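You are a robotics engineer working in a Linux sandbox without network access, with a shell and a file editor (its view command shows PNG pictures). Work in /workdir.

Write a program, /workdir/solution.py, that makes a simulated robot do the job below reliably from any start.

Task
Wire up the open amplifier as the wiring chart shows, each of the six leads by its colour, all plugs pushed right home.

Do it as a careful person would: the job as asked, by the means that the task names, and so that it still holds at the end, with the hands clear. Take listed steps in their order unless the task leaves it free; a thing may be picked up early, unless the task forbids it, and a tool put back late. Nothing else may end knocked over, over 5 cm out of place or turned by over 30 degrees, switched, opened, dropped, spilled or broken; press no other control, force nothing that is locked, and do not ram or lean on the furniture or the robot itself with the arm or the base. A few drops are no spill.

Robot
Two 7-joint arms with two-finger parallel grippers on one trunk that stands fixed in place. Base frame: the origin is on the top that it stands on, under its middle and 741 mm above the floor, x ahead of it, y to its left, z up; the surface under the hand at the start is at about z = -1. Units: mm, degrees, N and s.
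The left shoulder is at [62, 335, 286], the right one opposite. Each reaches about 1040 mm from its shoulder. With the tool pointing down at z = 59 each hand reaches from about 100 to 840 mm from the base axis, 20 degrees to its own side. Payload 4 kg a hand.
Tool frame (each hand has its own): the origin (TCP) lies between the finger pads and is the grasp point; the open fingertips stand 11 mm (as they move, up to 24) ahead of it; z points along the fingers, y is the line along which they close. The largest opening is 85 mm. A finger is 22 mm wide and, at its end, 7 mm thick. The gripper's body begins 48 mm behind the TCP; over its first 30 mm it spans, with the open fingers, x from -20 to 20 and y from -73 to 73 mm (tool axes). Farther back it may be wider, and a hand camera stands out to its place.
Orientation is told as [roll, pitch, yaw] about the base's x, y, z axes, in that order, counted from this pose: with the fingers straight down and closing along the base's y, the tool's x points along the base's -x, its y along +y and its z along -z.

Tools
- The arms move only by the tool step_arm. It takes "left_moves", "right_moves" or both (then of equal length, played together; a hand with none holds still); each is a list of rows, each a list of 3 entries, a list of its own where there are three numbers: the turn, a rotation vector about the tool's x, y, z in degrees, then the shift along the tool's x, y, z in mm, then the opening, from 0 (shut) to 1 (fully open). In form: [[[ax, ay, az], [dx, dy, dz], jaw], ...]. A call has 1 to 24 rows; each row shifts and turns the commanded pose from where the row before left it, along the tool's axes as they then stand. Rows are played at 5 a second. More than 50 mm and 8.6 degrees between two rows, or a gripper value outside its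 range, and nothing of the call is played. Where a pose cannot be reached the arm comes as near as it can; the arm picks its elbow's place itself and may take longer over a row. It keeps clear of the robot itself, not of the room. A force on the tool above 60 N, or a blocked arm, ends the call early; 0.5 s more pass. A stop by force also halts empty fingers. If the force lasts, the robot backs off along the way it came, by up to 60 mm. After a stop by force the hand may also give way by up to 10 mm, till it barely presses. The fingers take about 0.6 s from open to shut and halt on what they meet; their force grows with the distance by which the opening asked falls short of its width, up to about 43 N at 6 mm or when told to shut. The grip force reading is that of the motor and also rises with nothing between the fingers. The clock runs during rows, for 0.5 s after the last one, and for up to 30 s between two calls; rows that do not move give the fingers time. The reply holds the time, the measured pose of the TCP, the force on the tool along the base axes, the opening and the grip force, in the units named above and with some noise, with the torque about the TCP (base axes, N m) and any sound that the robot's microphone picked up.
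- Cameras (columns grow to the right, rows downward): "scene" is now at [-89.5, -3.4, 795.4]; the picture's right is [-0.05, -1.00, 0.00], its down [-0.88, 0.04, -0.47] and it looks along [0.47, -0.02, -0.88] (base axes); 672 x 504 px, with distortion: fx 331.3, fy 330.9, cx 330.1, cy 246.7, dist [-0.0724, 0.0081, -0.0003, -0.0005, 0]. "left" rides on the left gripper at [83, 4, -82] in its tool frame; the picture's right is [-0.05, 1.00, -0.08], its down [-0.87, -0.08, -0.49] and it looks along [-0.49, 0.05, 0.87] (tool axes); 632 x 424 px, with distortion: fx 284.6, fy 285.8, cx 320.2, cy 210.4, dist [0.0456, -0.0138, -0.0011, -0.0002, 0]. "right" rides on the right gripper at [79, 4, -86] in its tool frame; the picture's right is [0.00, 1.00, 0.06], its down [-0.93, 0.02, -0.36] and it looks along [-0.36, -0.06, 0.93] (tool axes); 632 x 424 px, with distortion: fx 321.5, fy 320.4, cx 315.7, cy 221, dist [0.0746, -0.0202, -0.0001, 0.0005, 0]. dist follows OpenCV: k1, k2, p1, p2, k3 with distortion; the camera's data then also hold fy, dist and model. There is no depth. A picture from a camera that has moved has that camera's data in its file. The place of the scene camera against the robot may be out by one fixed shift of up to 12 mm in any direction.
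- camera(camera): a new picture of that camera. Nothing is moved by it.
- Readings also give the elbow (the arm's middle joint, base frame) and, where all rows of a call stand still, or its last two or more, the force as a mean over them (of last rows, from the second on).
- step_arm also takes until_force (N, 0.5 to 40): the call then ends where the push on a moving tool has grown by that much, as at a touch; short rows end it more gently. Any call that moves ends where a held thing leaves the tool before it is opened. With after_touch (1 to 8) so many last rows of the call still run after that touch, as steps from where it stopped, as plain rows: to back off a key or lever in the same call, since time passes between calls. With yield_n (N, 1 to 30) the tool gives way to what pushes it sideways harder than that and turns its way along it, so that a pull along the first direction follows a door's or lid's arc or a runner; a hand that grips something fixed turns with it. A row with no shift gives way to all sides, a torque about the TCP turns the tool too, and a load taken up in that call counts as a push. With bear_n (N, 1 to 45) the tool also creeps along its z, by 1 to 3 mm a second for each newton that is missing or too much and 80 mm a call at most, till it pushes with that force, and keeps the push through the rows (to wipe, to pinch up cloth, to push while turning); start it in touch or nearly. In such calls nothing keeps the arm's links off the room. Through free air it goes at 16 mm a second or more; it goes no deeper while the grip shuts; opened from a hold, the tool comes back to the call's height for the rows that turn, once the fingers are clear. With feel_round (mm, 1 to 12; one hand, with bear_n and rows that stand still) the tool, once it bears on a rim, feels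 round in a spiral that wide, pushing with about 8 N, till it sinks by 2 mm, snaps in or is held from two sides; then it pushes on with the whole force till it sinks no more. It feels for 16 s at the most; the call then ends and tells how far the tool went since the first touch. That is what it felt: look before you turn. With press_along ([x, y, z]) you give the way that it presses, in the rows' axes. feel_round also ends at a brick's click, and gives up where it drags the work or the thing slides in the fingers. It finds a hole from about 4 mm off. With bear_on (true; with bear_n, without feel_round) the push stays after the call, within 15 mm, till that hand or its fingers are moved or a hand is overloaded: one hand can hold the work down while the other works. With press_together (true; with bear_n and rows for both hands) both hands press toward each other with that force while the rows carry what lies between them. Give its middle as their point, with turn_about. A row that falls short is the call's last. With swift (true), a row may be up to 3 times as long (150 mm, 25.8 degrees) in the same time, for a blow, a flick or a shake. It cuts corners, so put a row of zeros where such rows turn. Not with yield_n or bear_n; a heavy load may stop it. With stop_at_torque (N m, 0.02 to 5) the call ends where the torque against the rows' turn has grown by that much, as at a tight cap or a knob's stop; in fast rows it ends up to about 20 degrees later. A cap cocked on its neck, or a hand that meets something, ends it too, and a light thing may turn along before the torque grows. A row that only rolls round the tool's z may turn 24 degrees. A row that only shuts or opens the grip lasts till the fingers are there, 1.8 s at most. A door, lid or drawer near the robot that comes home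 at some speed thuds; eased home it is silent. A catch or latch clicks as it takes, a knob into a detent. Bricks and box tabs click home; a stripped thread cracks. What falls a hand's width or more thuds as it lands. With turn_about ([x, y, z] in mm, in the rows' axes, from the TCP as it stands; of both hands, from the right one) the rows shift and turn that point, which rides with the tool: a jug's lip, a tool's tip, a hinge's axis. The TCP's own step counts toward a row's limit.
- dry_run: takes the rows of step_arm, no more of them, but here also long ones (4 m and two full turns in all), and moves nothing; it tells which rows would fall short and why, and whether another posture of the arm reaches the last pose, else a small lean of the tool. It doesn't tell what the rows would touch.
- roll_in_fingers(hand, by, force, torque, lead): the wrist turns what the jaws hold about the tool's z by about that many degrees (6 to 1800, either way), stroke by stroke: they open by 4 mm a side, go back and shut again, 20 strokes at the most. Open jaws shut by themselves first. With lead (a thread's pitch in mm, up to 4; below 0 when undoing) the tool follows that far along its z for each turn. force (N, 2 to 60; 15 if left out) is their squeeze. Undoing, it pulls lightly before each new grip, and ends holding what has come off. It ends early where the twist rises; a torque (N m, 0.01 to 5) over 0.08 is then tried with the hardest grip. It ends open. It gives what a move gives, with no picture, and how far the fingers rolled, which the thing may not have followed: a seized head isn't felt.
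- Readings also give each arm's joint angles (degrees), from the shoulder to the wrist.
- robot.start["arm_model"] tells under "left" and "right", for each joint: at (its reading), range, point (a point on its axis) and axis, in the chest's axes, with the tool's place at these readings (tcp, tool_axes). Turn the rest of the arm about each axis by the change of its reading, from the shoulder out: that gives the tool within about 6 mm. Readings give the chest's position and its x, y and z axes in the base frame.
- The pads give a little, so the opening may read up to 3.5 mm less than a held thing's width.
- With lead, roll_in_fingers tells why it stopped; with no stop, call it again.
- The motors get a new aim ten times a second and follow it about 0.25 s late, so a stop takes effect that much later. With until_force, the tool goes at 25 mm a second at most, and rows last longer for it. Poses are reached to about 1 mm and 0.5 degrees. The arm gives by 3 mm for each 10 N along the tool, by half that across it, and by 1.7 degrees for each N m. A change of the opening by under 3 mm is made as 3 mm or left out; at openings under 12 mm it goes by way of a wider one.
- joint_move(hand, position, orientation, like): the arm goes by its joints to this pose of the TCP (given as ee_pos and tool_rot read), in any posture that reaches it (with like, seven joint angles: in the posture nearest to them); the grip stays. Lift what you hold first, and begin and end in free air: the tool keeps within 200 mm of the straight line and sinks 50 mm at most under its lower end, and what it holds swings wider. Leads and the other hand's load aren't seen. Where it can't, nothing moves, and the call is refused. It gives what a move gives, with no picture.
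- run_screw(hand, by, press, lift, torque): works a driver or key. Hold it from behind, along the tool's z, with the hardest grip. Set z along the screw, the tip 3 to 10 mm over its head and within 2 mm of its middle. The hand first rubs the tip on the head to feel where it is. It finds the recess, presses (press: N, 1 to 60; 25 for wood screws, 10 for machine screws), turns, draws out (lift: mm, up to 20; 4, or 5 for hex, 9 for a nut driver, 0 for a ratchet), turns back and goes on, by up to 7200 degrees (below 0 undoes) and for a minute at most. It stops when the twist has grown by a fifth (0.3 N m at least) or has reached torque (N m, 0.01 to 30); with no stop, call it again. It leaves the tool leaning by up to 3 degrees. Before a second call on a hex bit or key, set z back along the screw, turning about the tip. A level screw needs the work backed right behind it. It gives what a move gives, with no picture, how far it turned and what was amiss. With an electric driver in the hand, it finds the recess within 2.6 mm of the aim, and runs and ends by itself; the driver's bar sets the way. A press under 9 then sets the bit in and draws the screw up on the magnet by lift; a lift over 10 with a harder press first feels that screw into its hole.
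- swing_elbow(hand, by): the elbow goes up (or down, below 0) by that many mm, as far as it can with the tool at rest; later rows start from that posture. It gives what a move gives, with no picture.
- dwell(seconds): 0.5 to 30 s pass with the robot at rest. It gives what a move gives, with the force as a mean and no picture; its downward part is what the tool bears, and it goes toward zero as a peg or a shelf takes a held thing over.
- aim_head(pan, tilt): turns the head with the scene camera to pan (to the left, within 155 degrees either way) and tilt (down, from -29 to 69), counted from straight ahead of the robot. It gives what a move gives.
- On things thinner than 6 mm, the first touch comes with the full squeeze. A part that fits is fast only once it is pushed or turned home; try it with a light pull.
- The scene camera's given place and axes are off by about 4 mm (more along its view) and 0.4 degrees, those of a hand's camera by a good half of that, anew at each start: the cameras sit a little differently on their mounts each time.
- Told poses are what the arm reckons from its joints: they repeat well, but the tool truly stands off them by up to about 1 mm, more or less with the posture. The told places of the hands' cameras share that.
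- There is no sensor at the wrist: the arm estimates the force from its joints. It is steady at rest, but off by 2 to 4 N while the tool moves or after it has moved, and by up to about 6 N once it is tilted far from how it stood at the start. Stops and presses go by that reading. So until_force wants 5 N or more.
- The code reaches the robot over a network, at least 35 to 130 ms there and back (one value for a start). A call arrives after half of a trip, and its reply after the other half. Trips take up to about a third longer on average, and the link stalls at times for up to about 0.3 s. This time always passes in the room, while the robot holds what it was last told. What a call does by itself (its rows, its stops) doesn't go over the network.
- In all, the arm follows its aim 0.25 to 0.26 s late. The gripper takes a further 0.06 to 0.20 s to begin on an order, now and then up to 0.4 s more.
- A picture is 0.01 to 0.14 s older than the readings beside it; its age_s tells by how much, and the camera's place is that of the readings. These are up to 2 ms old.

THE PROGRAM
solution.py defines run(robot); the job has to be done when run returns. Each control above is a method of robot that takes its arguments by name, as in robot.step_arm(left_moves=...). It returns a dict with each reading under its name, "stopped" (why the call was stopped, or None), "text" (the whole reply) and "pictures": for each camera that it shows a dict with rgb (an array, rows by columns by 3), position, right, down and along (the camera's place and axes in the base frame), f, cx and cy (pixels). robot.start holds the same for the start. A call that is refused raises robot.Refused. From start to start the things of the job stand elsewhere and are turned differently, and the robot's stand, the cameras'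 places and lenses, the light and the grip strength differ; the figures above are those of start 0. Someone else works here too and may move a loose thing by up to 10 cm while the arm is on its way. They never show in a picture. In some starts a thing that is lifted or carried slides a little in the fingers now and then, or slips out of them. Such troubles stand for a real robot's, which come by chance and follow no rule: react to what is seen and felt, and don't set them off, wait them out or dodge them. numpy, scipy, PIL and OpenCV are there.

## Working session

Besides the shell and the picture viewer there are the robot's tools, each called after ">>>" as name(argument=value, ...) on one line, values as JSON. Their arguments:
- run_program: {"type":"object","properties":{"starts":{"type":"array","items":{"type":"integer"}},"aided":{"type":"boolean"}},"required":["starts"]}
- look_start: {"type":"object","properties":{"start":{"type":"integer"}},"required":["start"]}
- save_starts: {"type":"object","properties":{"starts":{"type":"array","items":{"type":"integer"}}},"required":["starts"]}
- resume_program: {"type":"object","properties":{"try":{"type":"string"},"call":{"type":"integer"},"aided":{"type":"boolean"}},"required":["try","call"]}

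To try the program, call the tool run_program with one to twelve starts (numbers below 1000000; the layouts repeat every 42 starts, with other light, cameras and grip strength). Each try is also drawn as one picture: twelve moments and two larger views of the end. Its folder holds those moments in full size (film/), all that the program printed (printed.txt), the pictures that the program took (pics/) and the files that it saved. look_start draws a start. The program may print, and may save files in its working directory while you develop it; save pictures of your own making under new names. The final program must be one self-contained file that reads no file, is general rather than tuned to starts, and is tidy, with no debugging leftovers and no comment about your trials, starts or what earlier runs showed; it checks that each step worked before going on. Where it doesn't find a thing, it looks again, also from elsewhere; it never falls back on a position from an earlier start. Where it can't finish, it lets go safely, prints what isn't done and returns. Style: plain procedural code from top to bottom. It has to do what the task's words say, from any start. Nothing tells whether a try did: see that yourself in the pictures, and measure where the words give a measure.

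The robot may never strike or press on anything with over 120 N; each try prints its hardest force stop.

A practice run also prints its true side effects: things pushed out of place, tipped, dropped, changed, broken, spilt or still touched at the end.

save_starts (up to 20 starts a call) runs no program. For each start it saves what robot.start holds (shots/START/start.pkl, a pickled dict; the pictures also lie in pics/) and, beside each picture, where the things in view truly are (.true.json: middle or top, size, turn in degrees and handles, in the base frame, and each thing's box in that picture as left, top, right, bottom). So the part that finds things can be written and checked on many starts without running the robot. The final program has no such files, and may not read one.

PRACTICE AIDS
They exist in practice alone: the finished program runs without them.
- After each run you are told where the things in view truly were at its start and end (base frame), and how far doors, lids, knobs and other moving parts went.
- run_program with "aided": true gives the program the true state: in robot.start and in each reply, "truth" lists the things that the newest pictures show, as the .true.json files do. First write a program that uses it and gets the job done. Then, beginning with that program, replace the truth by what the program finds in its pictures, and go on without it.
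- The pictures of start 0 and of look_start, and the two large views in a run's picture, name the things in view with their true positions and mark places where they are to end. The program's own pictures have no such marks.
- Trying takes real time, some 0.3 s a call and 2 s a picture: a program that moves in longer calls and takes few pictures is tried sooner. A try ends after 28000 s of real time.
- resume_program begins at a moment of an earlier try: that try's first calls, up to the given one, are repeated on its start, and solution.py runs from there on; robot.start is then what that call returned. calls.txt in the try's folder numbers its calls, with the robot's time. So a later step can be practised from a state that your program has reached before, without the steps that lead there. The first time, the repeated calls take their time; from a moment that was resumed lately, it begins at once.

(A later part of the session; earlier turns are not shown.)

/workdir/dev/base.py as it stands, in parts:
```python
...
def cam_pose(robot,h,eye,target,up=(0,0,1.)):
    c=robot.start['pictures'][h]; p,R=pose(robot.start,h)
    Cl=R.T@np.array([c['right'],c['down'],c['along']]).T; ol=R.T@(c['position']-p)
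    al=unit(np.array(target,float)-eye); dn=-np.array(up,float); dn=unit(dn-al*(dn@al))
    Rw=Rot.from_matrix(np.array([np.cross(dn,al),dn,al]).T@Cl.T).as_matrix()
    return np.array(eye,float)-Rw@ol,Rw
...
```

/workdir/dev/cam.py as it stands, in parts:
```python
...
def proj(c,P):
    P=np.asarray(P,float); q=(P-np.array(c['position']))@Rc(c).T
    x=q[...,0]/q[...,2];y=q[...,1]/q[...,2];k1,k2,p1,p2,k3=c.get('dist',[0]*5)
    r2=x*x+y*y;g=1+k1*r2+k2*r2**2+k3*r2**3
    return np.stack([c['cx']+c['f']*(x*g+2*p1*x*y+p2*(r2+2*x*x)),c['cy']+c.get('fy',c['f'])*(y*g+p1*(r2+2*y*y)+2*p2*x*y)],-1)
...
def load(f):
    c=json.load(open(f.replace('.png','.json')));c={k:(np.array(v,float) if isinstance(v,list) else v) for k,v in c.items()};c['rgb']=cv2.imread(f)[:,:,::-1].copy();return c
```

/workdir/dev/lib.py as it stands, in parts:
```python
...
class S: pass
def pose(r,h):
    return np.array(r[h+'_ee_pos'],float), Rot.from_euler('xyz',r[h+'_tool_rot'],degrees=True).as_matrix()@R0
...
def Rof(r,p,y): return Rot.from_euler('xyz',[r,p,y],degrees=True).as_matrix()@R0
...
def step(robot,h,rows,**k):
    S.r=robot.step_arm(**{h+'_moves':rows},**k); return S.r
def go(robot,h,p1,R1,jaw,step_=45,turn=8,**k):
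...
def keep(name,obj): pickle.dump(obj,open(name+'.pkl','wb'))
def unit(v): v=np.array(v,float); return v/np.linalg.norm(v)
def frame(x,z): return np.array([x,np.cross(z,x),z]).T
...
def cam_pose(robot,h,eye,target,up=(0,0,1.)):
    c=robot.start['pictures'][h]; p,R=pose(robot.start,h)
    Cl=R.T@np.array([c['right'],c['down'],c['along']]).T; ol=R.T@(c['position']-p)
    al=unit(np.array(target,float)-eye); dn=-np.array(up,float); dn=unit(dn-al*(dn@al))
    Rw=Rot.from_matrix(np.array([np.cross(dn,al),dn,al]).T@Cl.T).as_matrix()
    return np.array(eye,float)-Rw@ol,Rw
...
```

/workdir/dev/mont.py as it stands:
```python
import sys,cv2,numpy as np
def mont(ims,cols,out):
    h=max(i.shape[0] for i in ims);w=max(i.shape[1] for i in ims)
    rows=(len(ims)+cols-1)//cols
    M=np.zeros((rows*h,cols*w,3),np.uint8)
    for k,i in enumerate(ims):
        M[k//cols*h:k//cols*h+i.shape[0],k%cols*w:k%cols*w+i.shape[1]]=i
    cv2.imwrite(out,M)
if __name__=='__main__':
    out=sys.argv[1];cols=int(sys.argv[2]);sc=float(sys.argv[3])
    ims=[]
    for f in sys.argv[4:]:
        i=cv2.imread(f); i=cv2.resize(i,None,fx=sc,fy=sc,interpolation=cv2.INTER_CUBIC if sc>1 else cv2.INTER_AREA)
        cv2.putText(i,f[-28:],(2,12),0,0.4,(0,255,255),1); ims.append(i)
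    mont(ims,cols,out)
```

>>> run_program(starts=[8], aided=true)

```text
start 8: the program ran to its end; ended at 48 s after 15 calls; force stops 0; side effects: none; picture: runs/008_start8/film.png
truly, at the start (base frame, mm): yellow lead middle [78.0, 662.0, 0.0]; yellow plug middle [58.0, 590.0, 4.0], turned 15.0 degrees; yellow plug middle [132.0, 589.0, 4.0], turned -147.0 degrees; red lead middle [165.0, 137.0, 0.0]; red plug middle [124.0, 215.0, 4.0], turned -175.0 degrees; red plug middle [229.0, 204.0, 4.0], turned -29.0 degrees; white lead middle [346.0, 768.0, 0.0]; white plug middle [299.0, 720.0, 4.0], turned -24.0 degrees; white plug middle [322.0, 679.0, 4.0], turned 156.0 degrees; green lead middle [349.0, 102.0, 1.0]; green plug middle [283.0, 154.0, 4.0], turned 55.0 degrees; green plug middle [322.0, 176.0, 4.0], turned 23.0 degrees; blue lead middle [453.0, 781.0, 0.0]; blue plug middle [416.0, 750.0, 4.0], turned -173.0 degrees; blue plug middle [444.0, 681.0, 4.0], turned 152.0 degrees; purple lead middle [390.0, 110.0, 2.0]
truly, at the end (base frame, mm): yellow lead middle [78.0, 662.0, 0.0]; yellow plug middle [58.0, 590.0, 4.0], turned 15.0 degrees; yellow plug middle [132.0, 589.0, 4.0], turned -147.0 degrees; red lead middle [165.0, 137.0, 0.0]; red plug middle [124.0, 215.0, 4.0], turned -175.0 degrees; red plug middle [229.0, 204.0, 4.0], turned -29.0 degrees; white lead middle [346.0, 768.0, 0.0]; white plug middle [299.0, 720.0, 4.0], turned -24.0 degrees; green lead middle [349.0, 102.0, 1.0]; green plug middle [283.0, 154.0, 4.0], turned 55.0 degrees; green plug middle [322.0, 176.0, 4.0], turned 23.0 degrees; blue lead middle [453.0, 781.0, 0.0]; purple lead middle [390.0, 110.0, 2.0]; purple plug middle [422.0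, 145.0, 5.0], turned 131.0 degrees; purple plug middle [474.0, 150.0, 4.0], turned -52.0 degrees; large coil middle [371.0, 18.0, 11.0], turned -107.0 degrees
jm left [300 420 430] err [ 0.2 -0.5  0.3] t 8.0 real 4.4 [ 119.   10.  153.   92.   -5.   97. -146.] [108.8, 11.8, 145.5, 91.7, -6.4, 98.2, -143.8] []
jm right [ 380 -130  250] err [ 0.2 -0.5  0.4] t 10.0 real 1.4 [ 32.  13.  -0. 103.   0.  64. 148.] [30.7, 12.8, -1.1, 102.9, 0.1, 64.1, 148.1] []
REFUSED it found no way there; nothing moved [  -9.   62.  -11.  128.  -81.  107. -165.]
jm right [ 380 -130  250] err [ 0.   0.  -0.5] t 26.0 real 7.1 [  32.   13.    0.  103.   -0.   64. -122.] [32.5, 12.8, 0.9, 103.0, -0.3, 64.0, -121.4] []
jm left [196.5 119.5 328.8] err [0.2 0.  0.5] t 42.7 real 7.8 [-14.  37. -34. 111. -34.  96. 147.] [-14.2, 36.7, -34.2, 110.6, -33.8, 96.3, 147.1] []
```

```bash
cd /workdir; python3 - <<'E'
import sys,glob;sys.path.insert(0,'dev')
from lib import *
from cam import *
from mont import mont
fs=sorted(glob.glob('runs/008_start8/pics/*.png'))[3:]
ims=[]
for k,f in enumerate(fs):
    c=load(f)
    if k<3:
        p,R=pose(pickle.load(open(f'runs/008_start8/r{min(k,1)}.pkl','rb')),'right')
        u,v=np.meshgrid(np.arange(-140,140,.5),np.arange(-220,40,.5))
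        uv=proj(c,p+u[...,None]*R[:,min(k,1)]+v[...,None]*R[:,2]).astype(np.float32)
        im=cv2.remap(c['rgb'][:,:,::-1],uv[...,0],uv[...,1],cv2.INTER_CUBIC);im=(255*(im/255)**.6).astype(np.uint8)
        for g in range(-140,140,20): cv2.line(im,((g+140)*2,0),((g+140)*2,520),(0,255,0) if g else (0,0,255),1);cv2.putText(im,str(g),((g+140)*2,10),0,.35,(0,0,255))
        for g in range(-220,40,20): cv2.line(im,(0,(g+220)*2),(560,(g+220)*2),(0,255,0) if g else (0,0,255),1);cv2.putText(im,str(g),(0,(g+220)*2),0,.35,(0,0,255))
        ims.append(im)
    else: ims.append(cv2.resize(c['rgb'][:,:,::-1],None,fx=.83,fy=.83))
mont(ims,3,'dev/m.png')
E
```

```text
(no output)
```

View /workdir/dev/m.png

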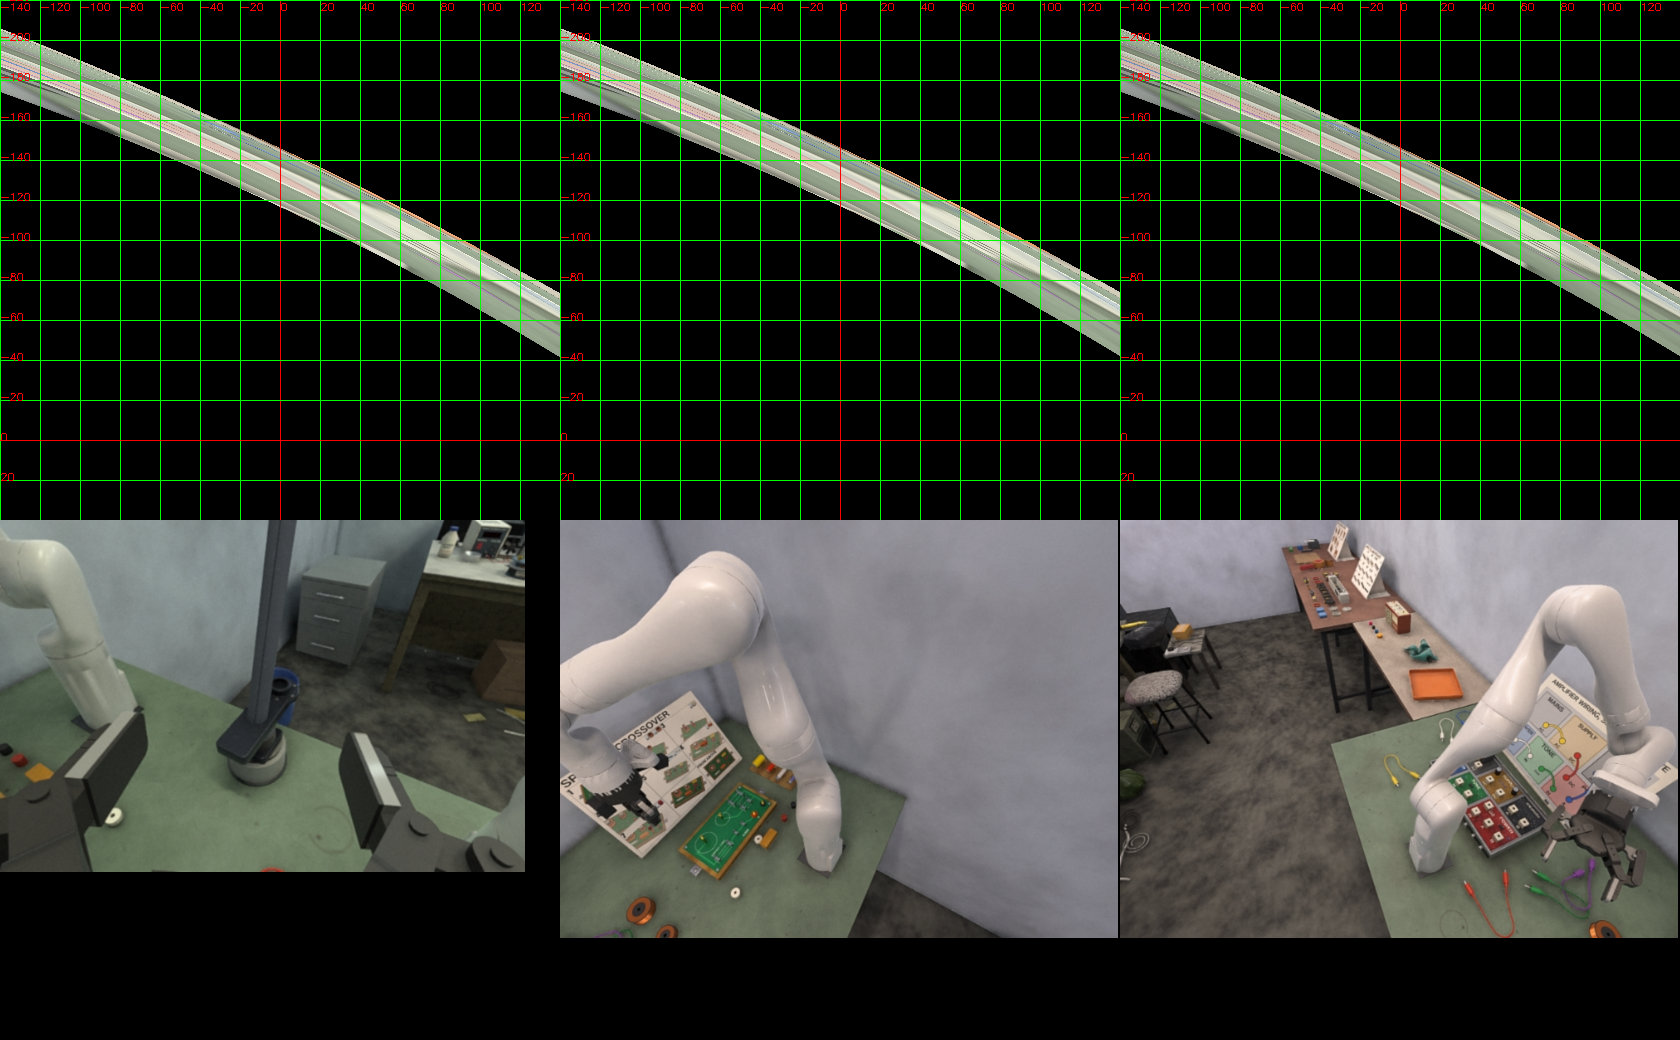

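```bash
cd /workdir; cat > dev/t1.py <<'E'
import sys,time;sys.path.insert(0,'dev')
from cam import *
from mont import mont
np.set_printoptions(precision=1,suppress=True)
P=np.array([[283.7,-89.3],[287.2,-46.4],[278.2,-2.5],[323.3,-5.8],[294.7,54],[298.2,101.2],[303.2,166.8],[374.3,-93],[377.7,-48.1],[382.1,11.2],[386.3,62.5],[390.8,124.1],[236.6,-116.1],[260.9,210.9],[425,-6.9],[431,73.7],[411.4,122.8]])
a=np.radians(-4.25);Rm=np.array([[np.cos(a),-np.sin(a)],[np.sin(a),np.cos(a)]])
o=(P[12]+P[13])/2+Rm[:,0]*107.5
print(o,((P-o)@Rm).tolist())
c=load('runs/003_start0/pics/002_right.png')
ims=[]
for z in (27.5,35.6):
    v,u=np.meshgrid(np.arange(130,-130,-.4),np.arange(180,-180,-.4),indexing='ij')
    W=np.concatenate([np.stack([v,u],-1)@Rm.T+o,np.full(u.shape+(1,),z)],-1)
    uv=proj(c,W).astype(np.float32);im=cv2.remap(c['rgb'][:,:,::-1],uv[...,0],uv[...,1],cv2.INTER_CUBIC)
    for g in range(-160,180,20): x=int((180-g)/.4);im[::4,x]=(0,255,255);cv2.putText(im,str(g),(x,10),0,.35,(0,255,255))
    for g in range(-120,130,20): x=int((130-g)/.4);im[x,::4]=(0,255,255);cv2.putText(im,str(g),(0,x),0,.35,(0,255,255))
    ims.append(im)
mont(ims,2,'dev/m.png')
E
python3 dev/t1.py | python3 -c "import sys,re;print(re.sub(r'(\.\d)\d+',r'\1',sys.stdin.read()))"; grep -o "'open amplifier[^}]*" runs/00[35]*/printed.txt | head -1;  grep -oh "'wiring chart[^}]*" runs/00[35]*/printed.txt | head -1
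```

```text
[356.   39.4] [[-62.5, -133.7], [-62.2, -90.6], [-74.4, -47.5], [-29.2, -47.5], [-62.1, 9.9], [-62.1, 57.3], [-62.0, 123.1], [28.1, -130.7], [28.1, -85.6], [28.1, -26.2], [28.5, 25.2], [28.4, 87.0], [-107.4, -163.9], [-107.5, 163.9], [72.2, -41.0], [72.2, 39.7], [49.1, 87.2]]
```

View /workdir/dev/m.png

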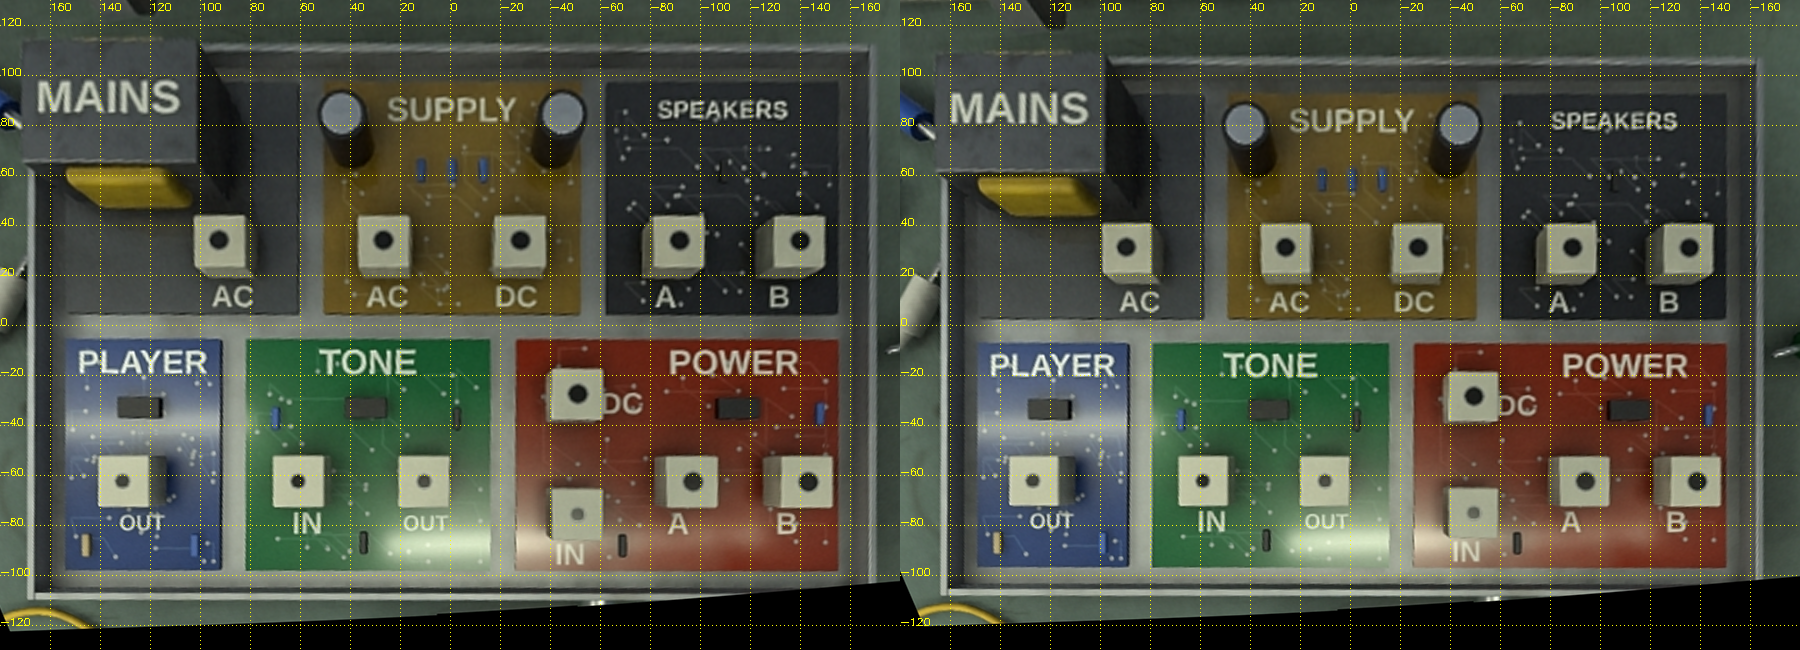

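```bash
cd /workdir; cat > dev/t2.py <<'E'
import sys,time;sys.path.insert(0,'dev')
from cam import *
from mont import mont
np.set_printoptions(precision=1,suppress=True)
SOCK=np.array([(-60,120),(-60,56),(-60,10),(-72,-46),(-28,-46),(-60,-88),(-60,-130),(28,85),(28,25),(28,-25),(28,-83),(28,-127)],float)
BOARDS=[(-95,-5,90,150,(50,70,135)),(-95,-5,-15,80,(35,110,60)),(-95,-5,-150,-25,(140,35,35)),(5,95,60,150,(80,80,85)),(5,95,-50,50,(130,95,35)),(5,95,-150,-60,(40,42,50))]
def rot2(a): return np.array([[np.cos(a),-np.sin(a)],[np.sin(a),np.cos(a)]])
def feat(im):
    L=np.log(im.astype(np.float32)+12);return np.dstack([L[...,0]-L[...,1],L[...,2]-L[...,1],.6*L.mean(2)])
def ortho(c,x0,x1,y0,y1,z,res):
    x,y=np.meshgrid(np.arange(x0,x1,res),np.arange(y0,y1,res),indexing='ij')
    uv=proj(c,np.dstack([x,y,x*0+z])).astype(np.float32);return cv2.remap(c['rgb'],uv[...,0],uv[...,1],cv2.INTER_LINEAR)
def find(c):
    F=feat(ortho(c,0,700,-500,800,32,3));F[...,2]-=cv2.blur(F[...,2],(15,15));best=(0,)
    g=np.dstack(np.meshgrid(np.arange(-180,181,3.),np.arange(-180,181,3.),indexing='ij'))
    for a in np.radians(np.arange(-40,41,3)):
        q=g@rot2(a);T=np.full(g.shape[:2]+(3,),120,np.uint8)
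        for v0,v1,u0,u1,col in BOARDS: T[(q[...,0]>v0)&(q[...,0]<v1)&(q[...,1]>u0)&(q[...,1]<u1)]=col
        for s in SOCK: T[np.abs(q-s).max(2)<9]=(190,190,175)
        T=feat(cv2.GaussianBlur(T,(0,0),1.5));T[...,2]-=cv2.blur(T[...,2],(15,15));m=((np.abs(q)<(98,153)).all(2)).astype(np.float32)
        r=cv2.matchTemplate(F,T,cv2.TM_CCOEFF_NORMED,mask=m);r[~np.isfinite(r)]=0
        k=np.unravel_index(r.argmax(),r.shape)
        if r[k]>best[0]: best=(r[k],k[0]*3+180,k[1]*3-500+180,np.degrees(a))
    return best
ims=[]
for s in range(20):
    c=pickle.load(open(f'shots/{s}/start.pkl','rb'))['pictures']['scene'];t=time.time();b=find(c);print(s,np.round(b[0],2),np.array(b[1:]),round(time.time()-t,1))
    im=ortho(c,-150,750,-650,900,0,3.2)[::-1,::-1,::-1].copy();cv2.putText(im,str(s),(2,20),0,.7,(0,255,255),2);ims.append(im)
mont(ims,4,'dev/m.png')
E
python3 dev/t2.py
```

```text
0 0.81 [363.  49.  -4.] 1.0
1 0.8 [375. -17.   2.] 0.9
2 0.84 [321. -23.   2.] 0.9
3 0.87 [309.  19.  -7.] 0.9
4 0.83 [342.  13.  -1.] 1.0
5 0.81 [378.  25.  -4.] 0.9
6 0.78 [330.  40.   8.] 0.9
7 0.84 [246.  22.   5.] 1.0
8 0.8 [312. 442.   2.] 1.0
9 0.86 [318.  28.  11.] 1.0
10 0.85 [336. 244.   2.] 1.0
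11 0.8 [366.  76.  -7.] 0.9
12 0.8 [333. 253.   8.] 1.0
13 0.79 [333. -32.  -1.] 0.9
14 0.82 [330. -26.  -1.] 1.0
15 0.85 [258.  28.   5.] 0.9
16 0.87 [345.  -2.   2.] 0.9
17 0.85 [339. -56.  -4.] 1.0
18 0.8 [357.  43. -16.] 1.0
19 0.83 [330.  46.   5.] 0.9
```

View /workdir/dev/m.png

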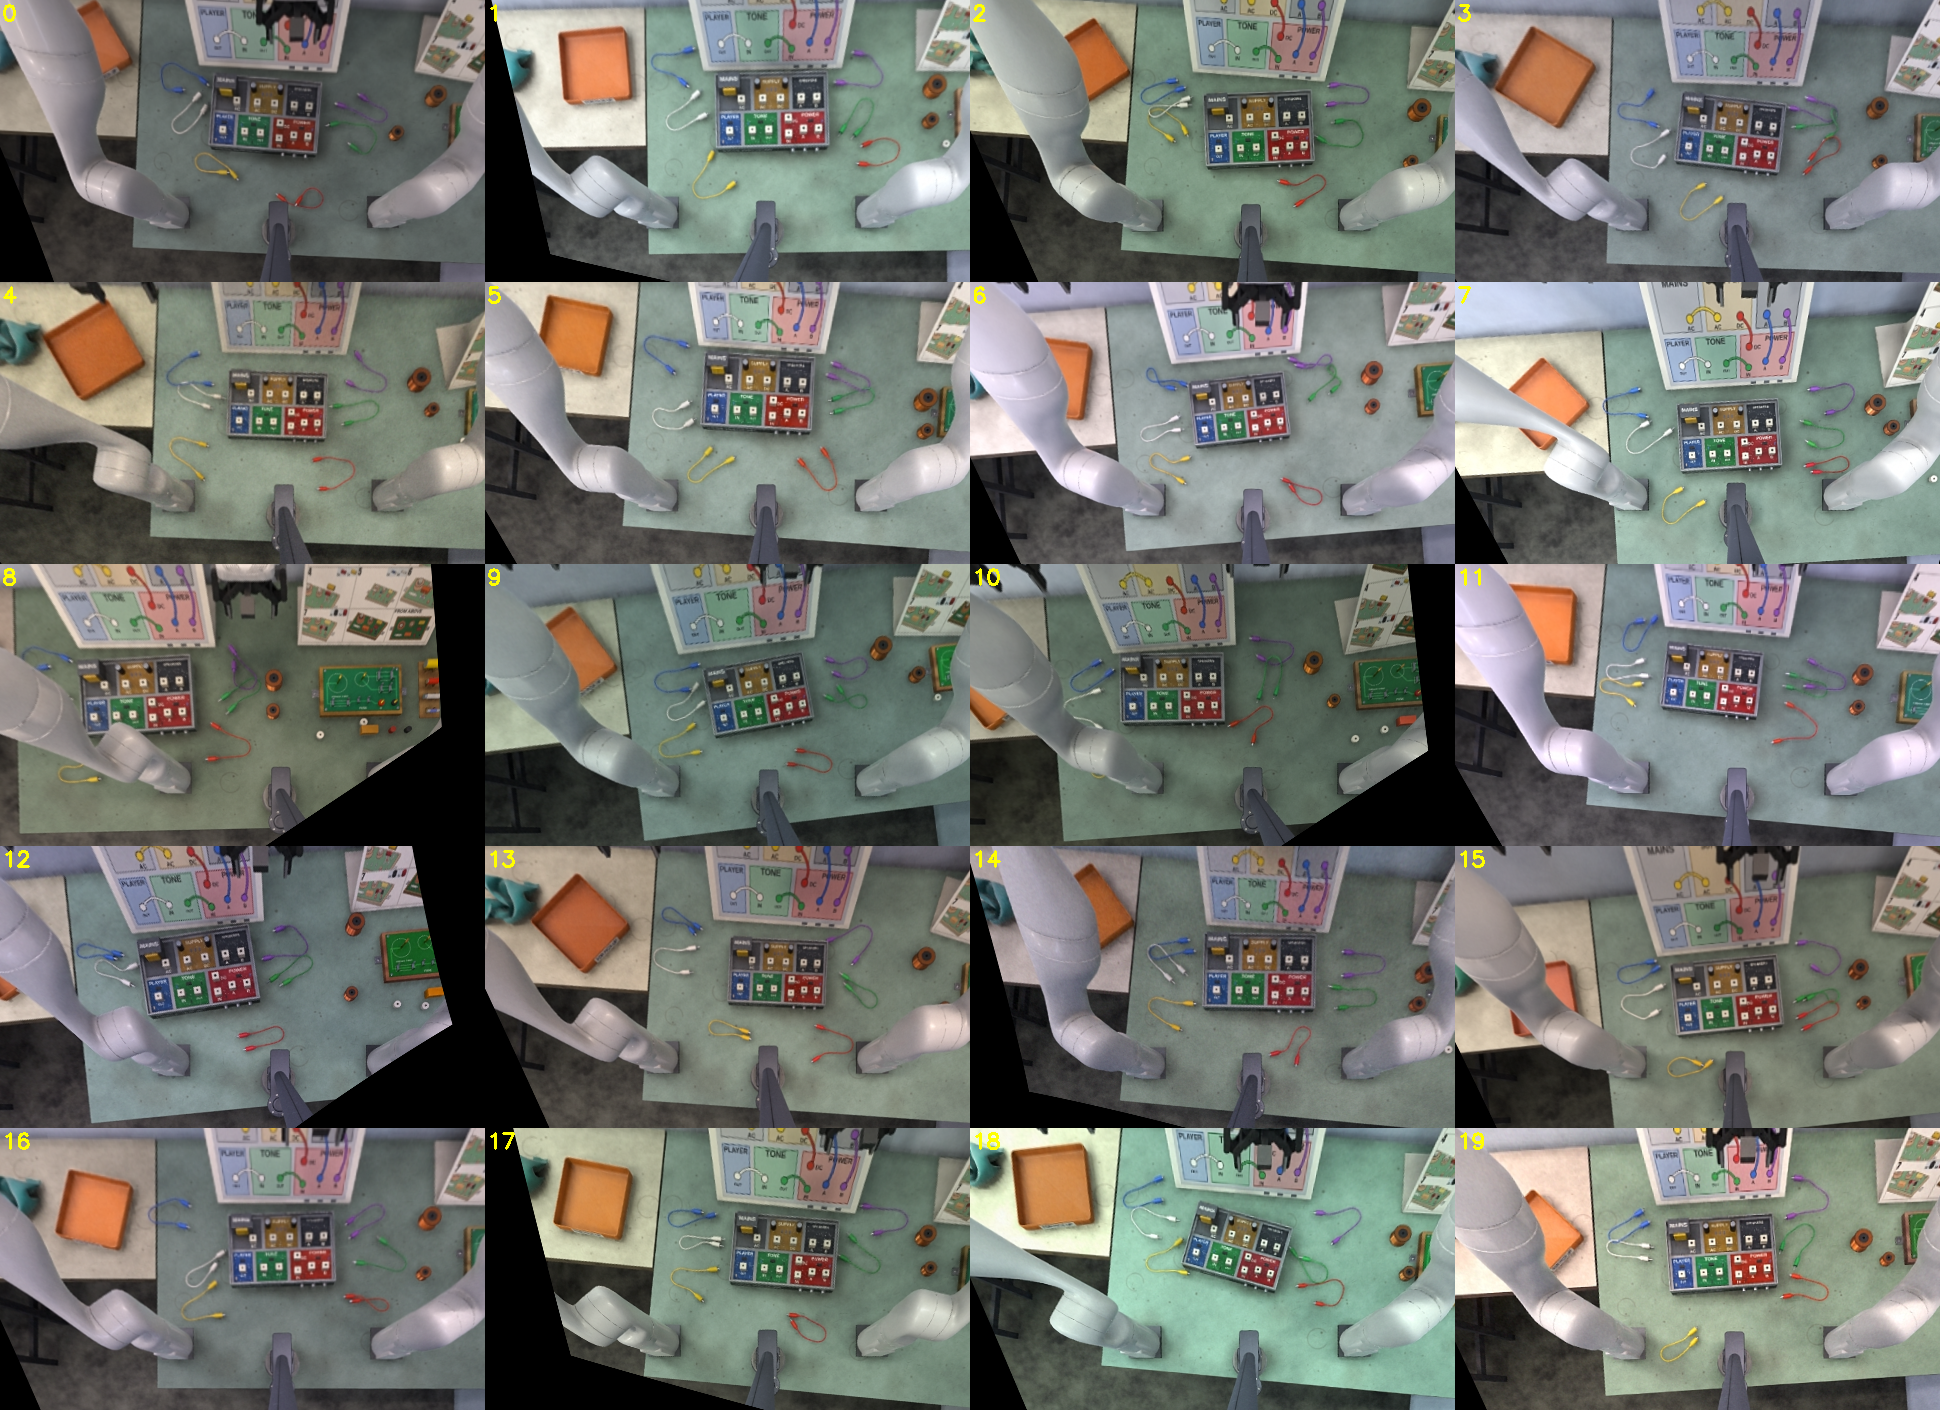

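```bash
cd /workdir; cat > dev/e5.py <<'E'
def run(robot):
    S.start=S.r=robot.start;S.v=1
    Ra=frame(np.array([-1.,0,0]),unit([0,1,-.5]));Rb=frame(unit([0,.5,1]),unit([0,1,-.5]))
    P=np.array([400,170,240.])
    go(robot,'left',[400,400,480],Rof(0,0,0),1)
    go(robot,'right',P,Ra,0.16); keep('r0',S.r)
    c=P-90*Ra[:,2]
    go(robot,'left',*cam_pose(robot,'left',c+330*Rb[:,0],c,up=(-1,0,0)),1)
    robot.camera(camera='left')
    go(robot,'right',P,Rb,0.16); keep('r1',S.r)
    robot.camera(camera='left')
    step(robot,'right',[[Z,Z,0.33]]);robot.camera(camera='left')
    go(robot,'right',[400,-250,350],Rof(0,0,0),1)
    go(robot,'left',*cam_pose(robot,'left',[170,130,330],[20,0,60],up=(-1,0,0)),1);robot.camera(camera='left')
    go(robot,'left',*cam_pose(robot,'left',[200,-20,330],[20,0,60],up=(-1,0,0)),1);robot.camera(camera='left')
    robot.camera(camera='scene')
E
cat dev/lib.py dev/e5.py > solution.py
```

```text
(no output)
```

>>> run_program(starts=[7], aided=true)

```text
start 7: the program ran to its end; ended at 20 s after 14 calls; force stops 0; side effects: none; picture: runs/009_start7/film.png
truly, at the start (base frame, mm): yellow lead middle [11.0, 200.0, -7.0]; yellow plug middle [37.0, 110.0, -3.0], turned 160.0 degrees; yellow plug middle [79.0, 182.0, -3.0], turned 29.0 degrees; red lead middle [162.0, -323.0, -7.0]; red plug middle [139.0, -260.0, -3.0], turned 2.0 degrees; red plug middle [160.0, -239.0, -3.0], turned 19.0 degrees; white lead middle [233.0, 309.0, -7.0]; white plug middle [267.0, 215.0, -3.0], turned 38.0 degrees; white plug middle [293.0, 289.0, -3.0], turned 32.0 degrees; green lead middle [252.0, -309.0, -7.0]; green plug middle [231.0, -242.0, -3.0], turned -28.0 degrees; green plug middle [298.0, -229.0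, -3.0], turned 93.0 degrees; blue lead middle [352.0, 384.0, -7.0]; blue plug middle [318.0, 299.0, -3.0], turned -7.0 degrees; blue plug middle [401.0, 324.0, -3.0], turned -168.0 degrees; purple lead middle [392.0, -346.0, -7.0]
truly, at the end (base frame, mm): yellow lead middle [11.0, 200.0, -7.0]; yellow plug middle [37.0, 110.0, -3.0], turned 160.0 degrees; yellow plug middle [79.0, 182.0, -3.0], turned 29.0 degrees; red lead middle [162.0, -323.0, -7.0]; red plug middle [139.0, -260.0, -3.0], turned 2.0 degrees; red plug middle [160.0, -239.0, -3.0], turned 19.0 degrees; white lead middle [233.0, 309.0, -7.0]; white plug middle [267.0, 215.0, -3.0], turned 38.0 degrees; white plug middle [293.0, 289.0, -3.0], turned 32.0 degrees; green lead middle [252.0, -309.0, -7.0]; green plug middle [231.0, -242.0, -3.0], turned -28.0 degrees; green plug middle [298.0, -229.0, -3.0], turned 93.0 degrees; blue lead middle [352.0, 384.0, -7.0]; blue plug middle [318.0, 299.0, -3.0], turned -7.0 degrees; blue plug middle [401.0, 324.0, -3.0], turned -168.0 degrees; purple lead middle [392.0, -346.0, -7.0]
go left [400 400 480] err [0.  0.4 0.4] [-0.2 -0.2  0.1] t 1.4 gap 85.2 F [-0.4, -0.7, -1.8] q [112.6, -33.1, 70.5, 69.8, 35.3, 117.2, 152.5]
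go right [400. 170. 240.] err [1.  0.1 1.5] [ 0.16 -0.2  -0.1 ] t 4.2 gap 13.9 F [1.0, 2.4, -0.9] q [-8.4, 58.0, -71.2, 111.3, -20.7, -1.3, 174.1]
go left [433.1 198.6 471.5] err [-18.5 109.2   5.6] [ 12.83 -15.63   1.26] t 6.8 gap 85.2 F [-1.6, -1.2, -1.5] q [139.1, -22.3, 122.4, 59.2, 4.7, 117.5, 167.0]
go right [400. 170. 240.] err [ 0.6 -0.5 -0.3] [-0.23  0.27  0.24] t 10.0 gap 13.9 F [0.8, 1.2, -2.3] q [-8.3, 57.9, -71.0, 110.9, -60.2, -0.4, 123.3]
go right [ 400 -250  350] err [-1.7 -0.9 -1.8] [ 0.4 -0.2 -0.1] t 14.8 gap 85.2 F [0.7, -0.1, 0.7] q [-36.2, 10.5, -58.1, 92.5, 8.7, 81.7, 157.2]
go left [150.3  91.7 222.7] err [-0.3 -0.7  0.2] [ 0.24  0.03 -0.09] t 17.5 gap 85.2 F [-2.1, -1.3, -0.9] q [160.9, -48.3, 114.8, 119.1, -8.5, 67.2, 145.9]
go left [1.666e+02 2.000e-01 2.212e+02] err [-3.5 26.6 -0.3] [-8.79 -2.17  0.71] t 19.3 gap 85.2 F [-3.3, -0.6, -1.3] q [175.4, -70.6, 97.4, 101.9, 11.7, 78.3, 96.4]
```

```bash
cd /workdir; python3 - <<'E'
import sys,glob;sys.path.insert(0,'dev')
from lib import *
from cam import *
from mont import mont
fs=sorted(glob.glob('runs/009_start7/pics/*.png'))[3:]
ims=[]
for k,f in enumerate(fs):
    c=load(f)
    if k<3:
        p,R=pose(pickle.load(open(f'runs/009_start7/r{min(k,1)}.pkl','rb')),'right');print((c['position']-p)@R)
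        u,v=np.meshgrid(np.arange(-140,140,.5),np.arange(-220,40,.5))
        uv=proj(c,p+u[...,None]*R[:,min(k,1)]+v[...,None]*R[:,2]).astype(np.float32)
        im=cv2.remap(c['rgb'][:,:,::-1],uv[...,0],uv[...,1],cv2.INTER_CUBIC);im=(255*(im/255)**.6).astype(np.uint8)
        for g in range(-140,140,20): im[::3,(g+140)*2]=(0,255,0);cv2.putText(im,str(g),((g+140)*2,10),0,.35,(0,0,255))
        for g in range(-220,40,20): im[(g+220)*2,::3]=(0,255,0);cv2.putText(im,str(g),(0,(g+220)*2),0,.35,(0,0,255))
        ims.append(im)
    else: ims.append(c['rgb'][:,:,::-1])
mont(ims,3,'dev/m.png')
E
```

```text
[ 47.00445645 365.38617767 -11.88706193]
[366.90283884 -48.45045089 -14.3704788 ]
[366.90283884 -48.45045089 -14.3704788 ]
```

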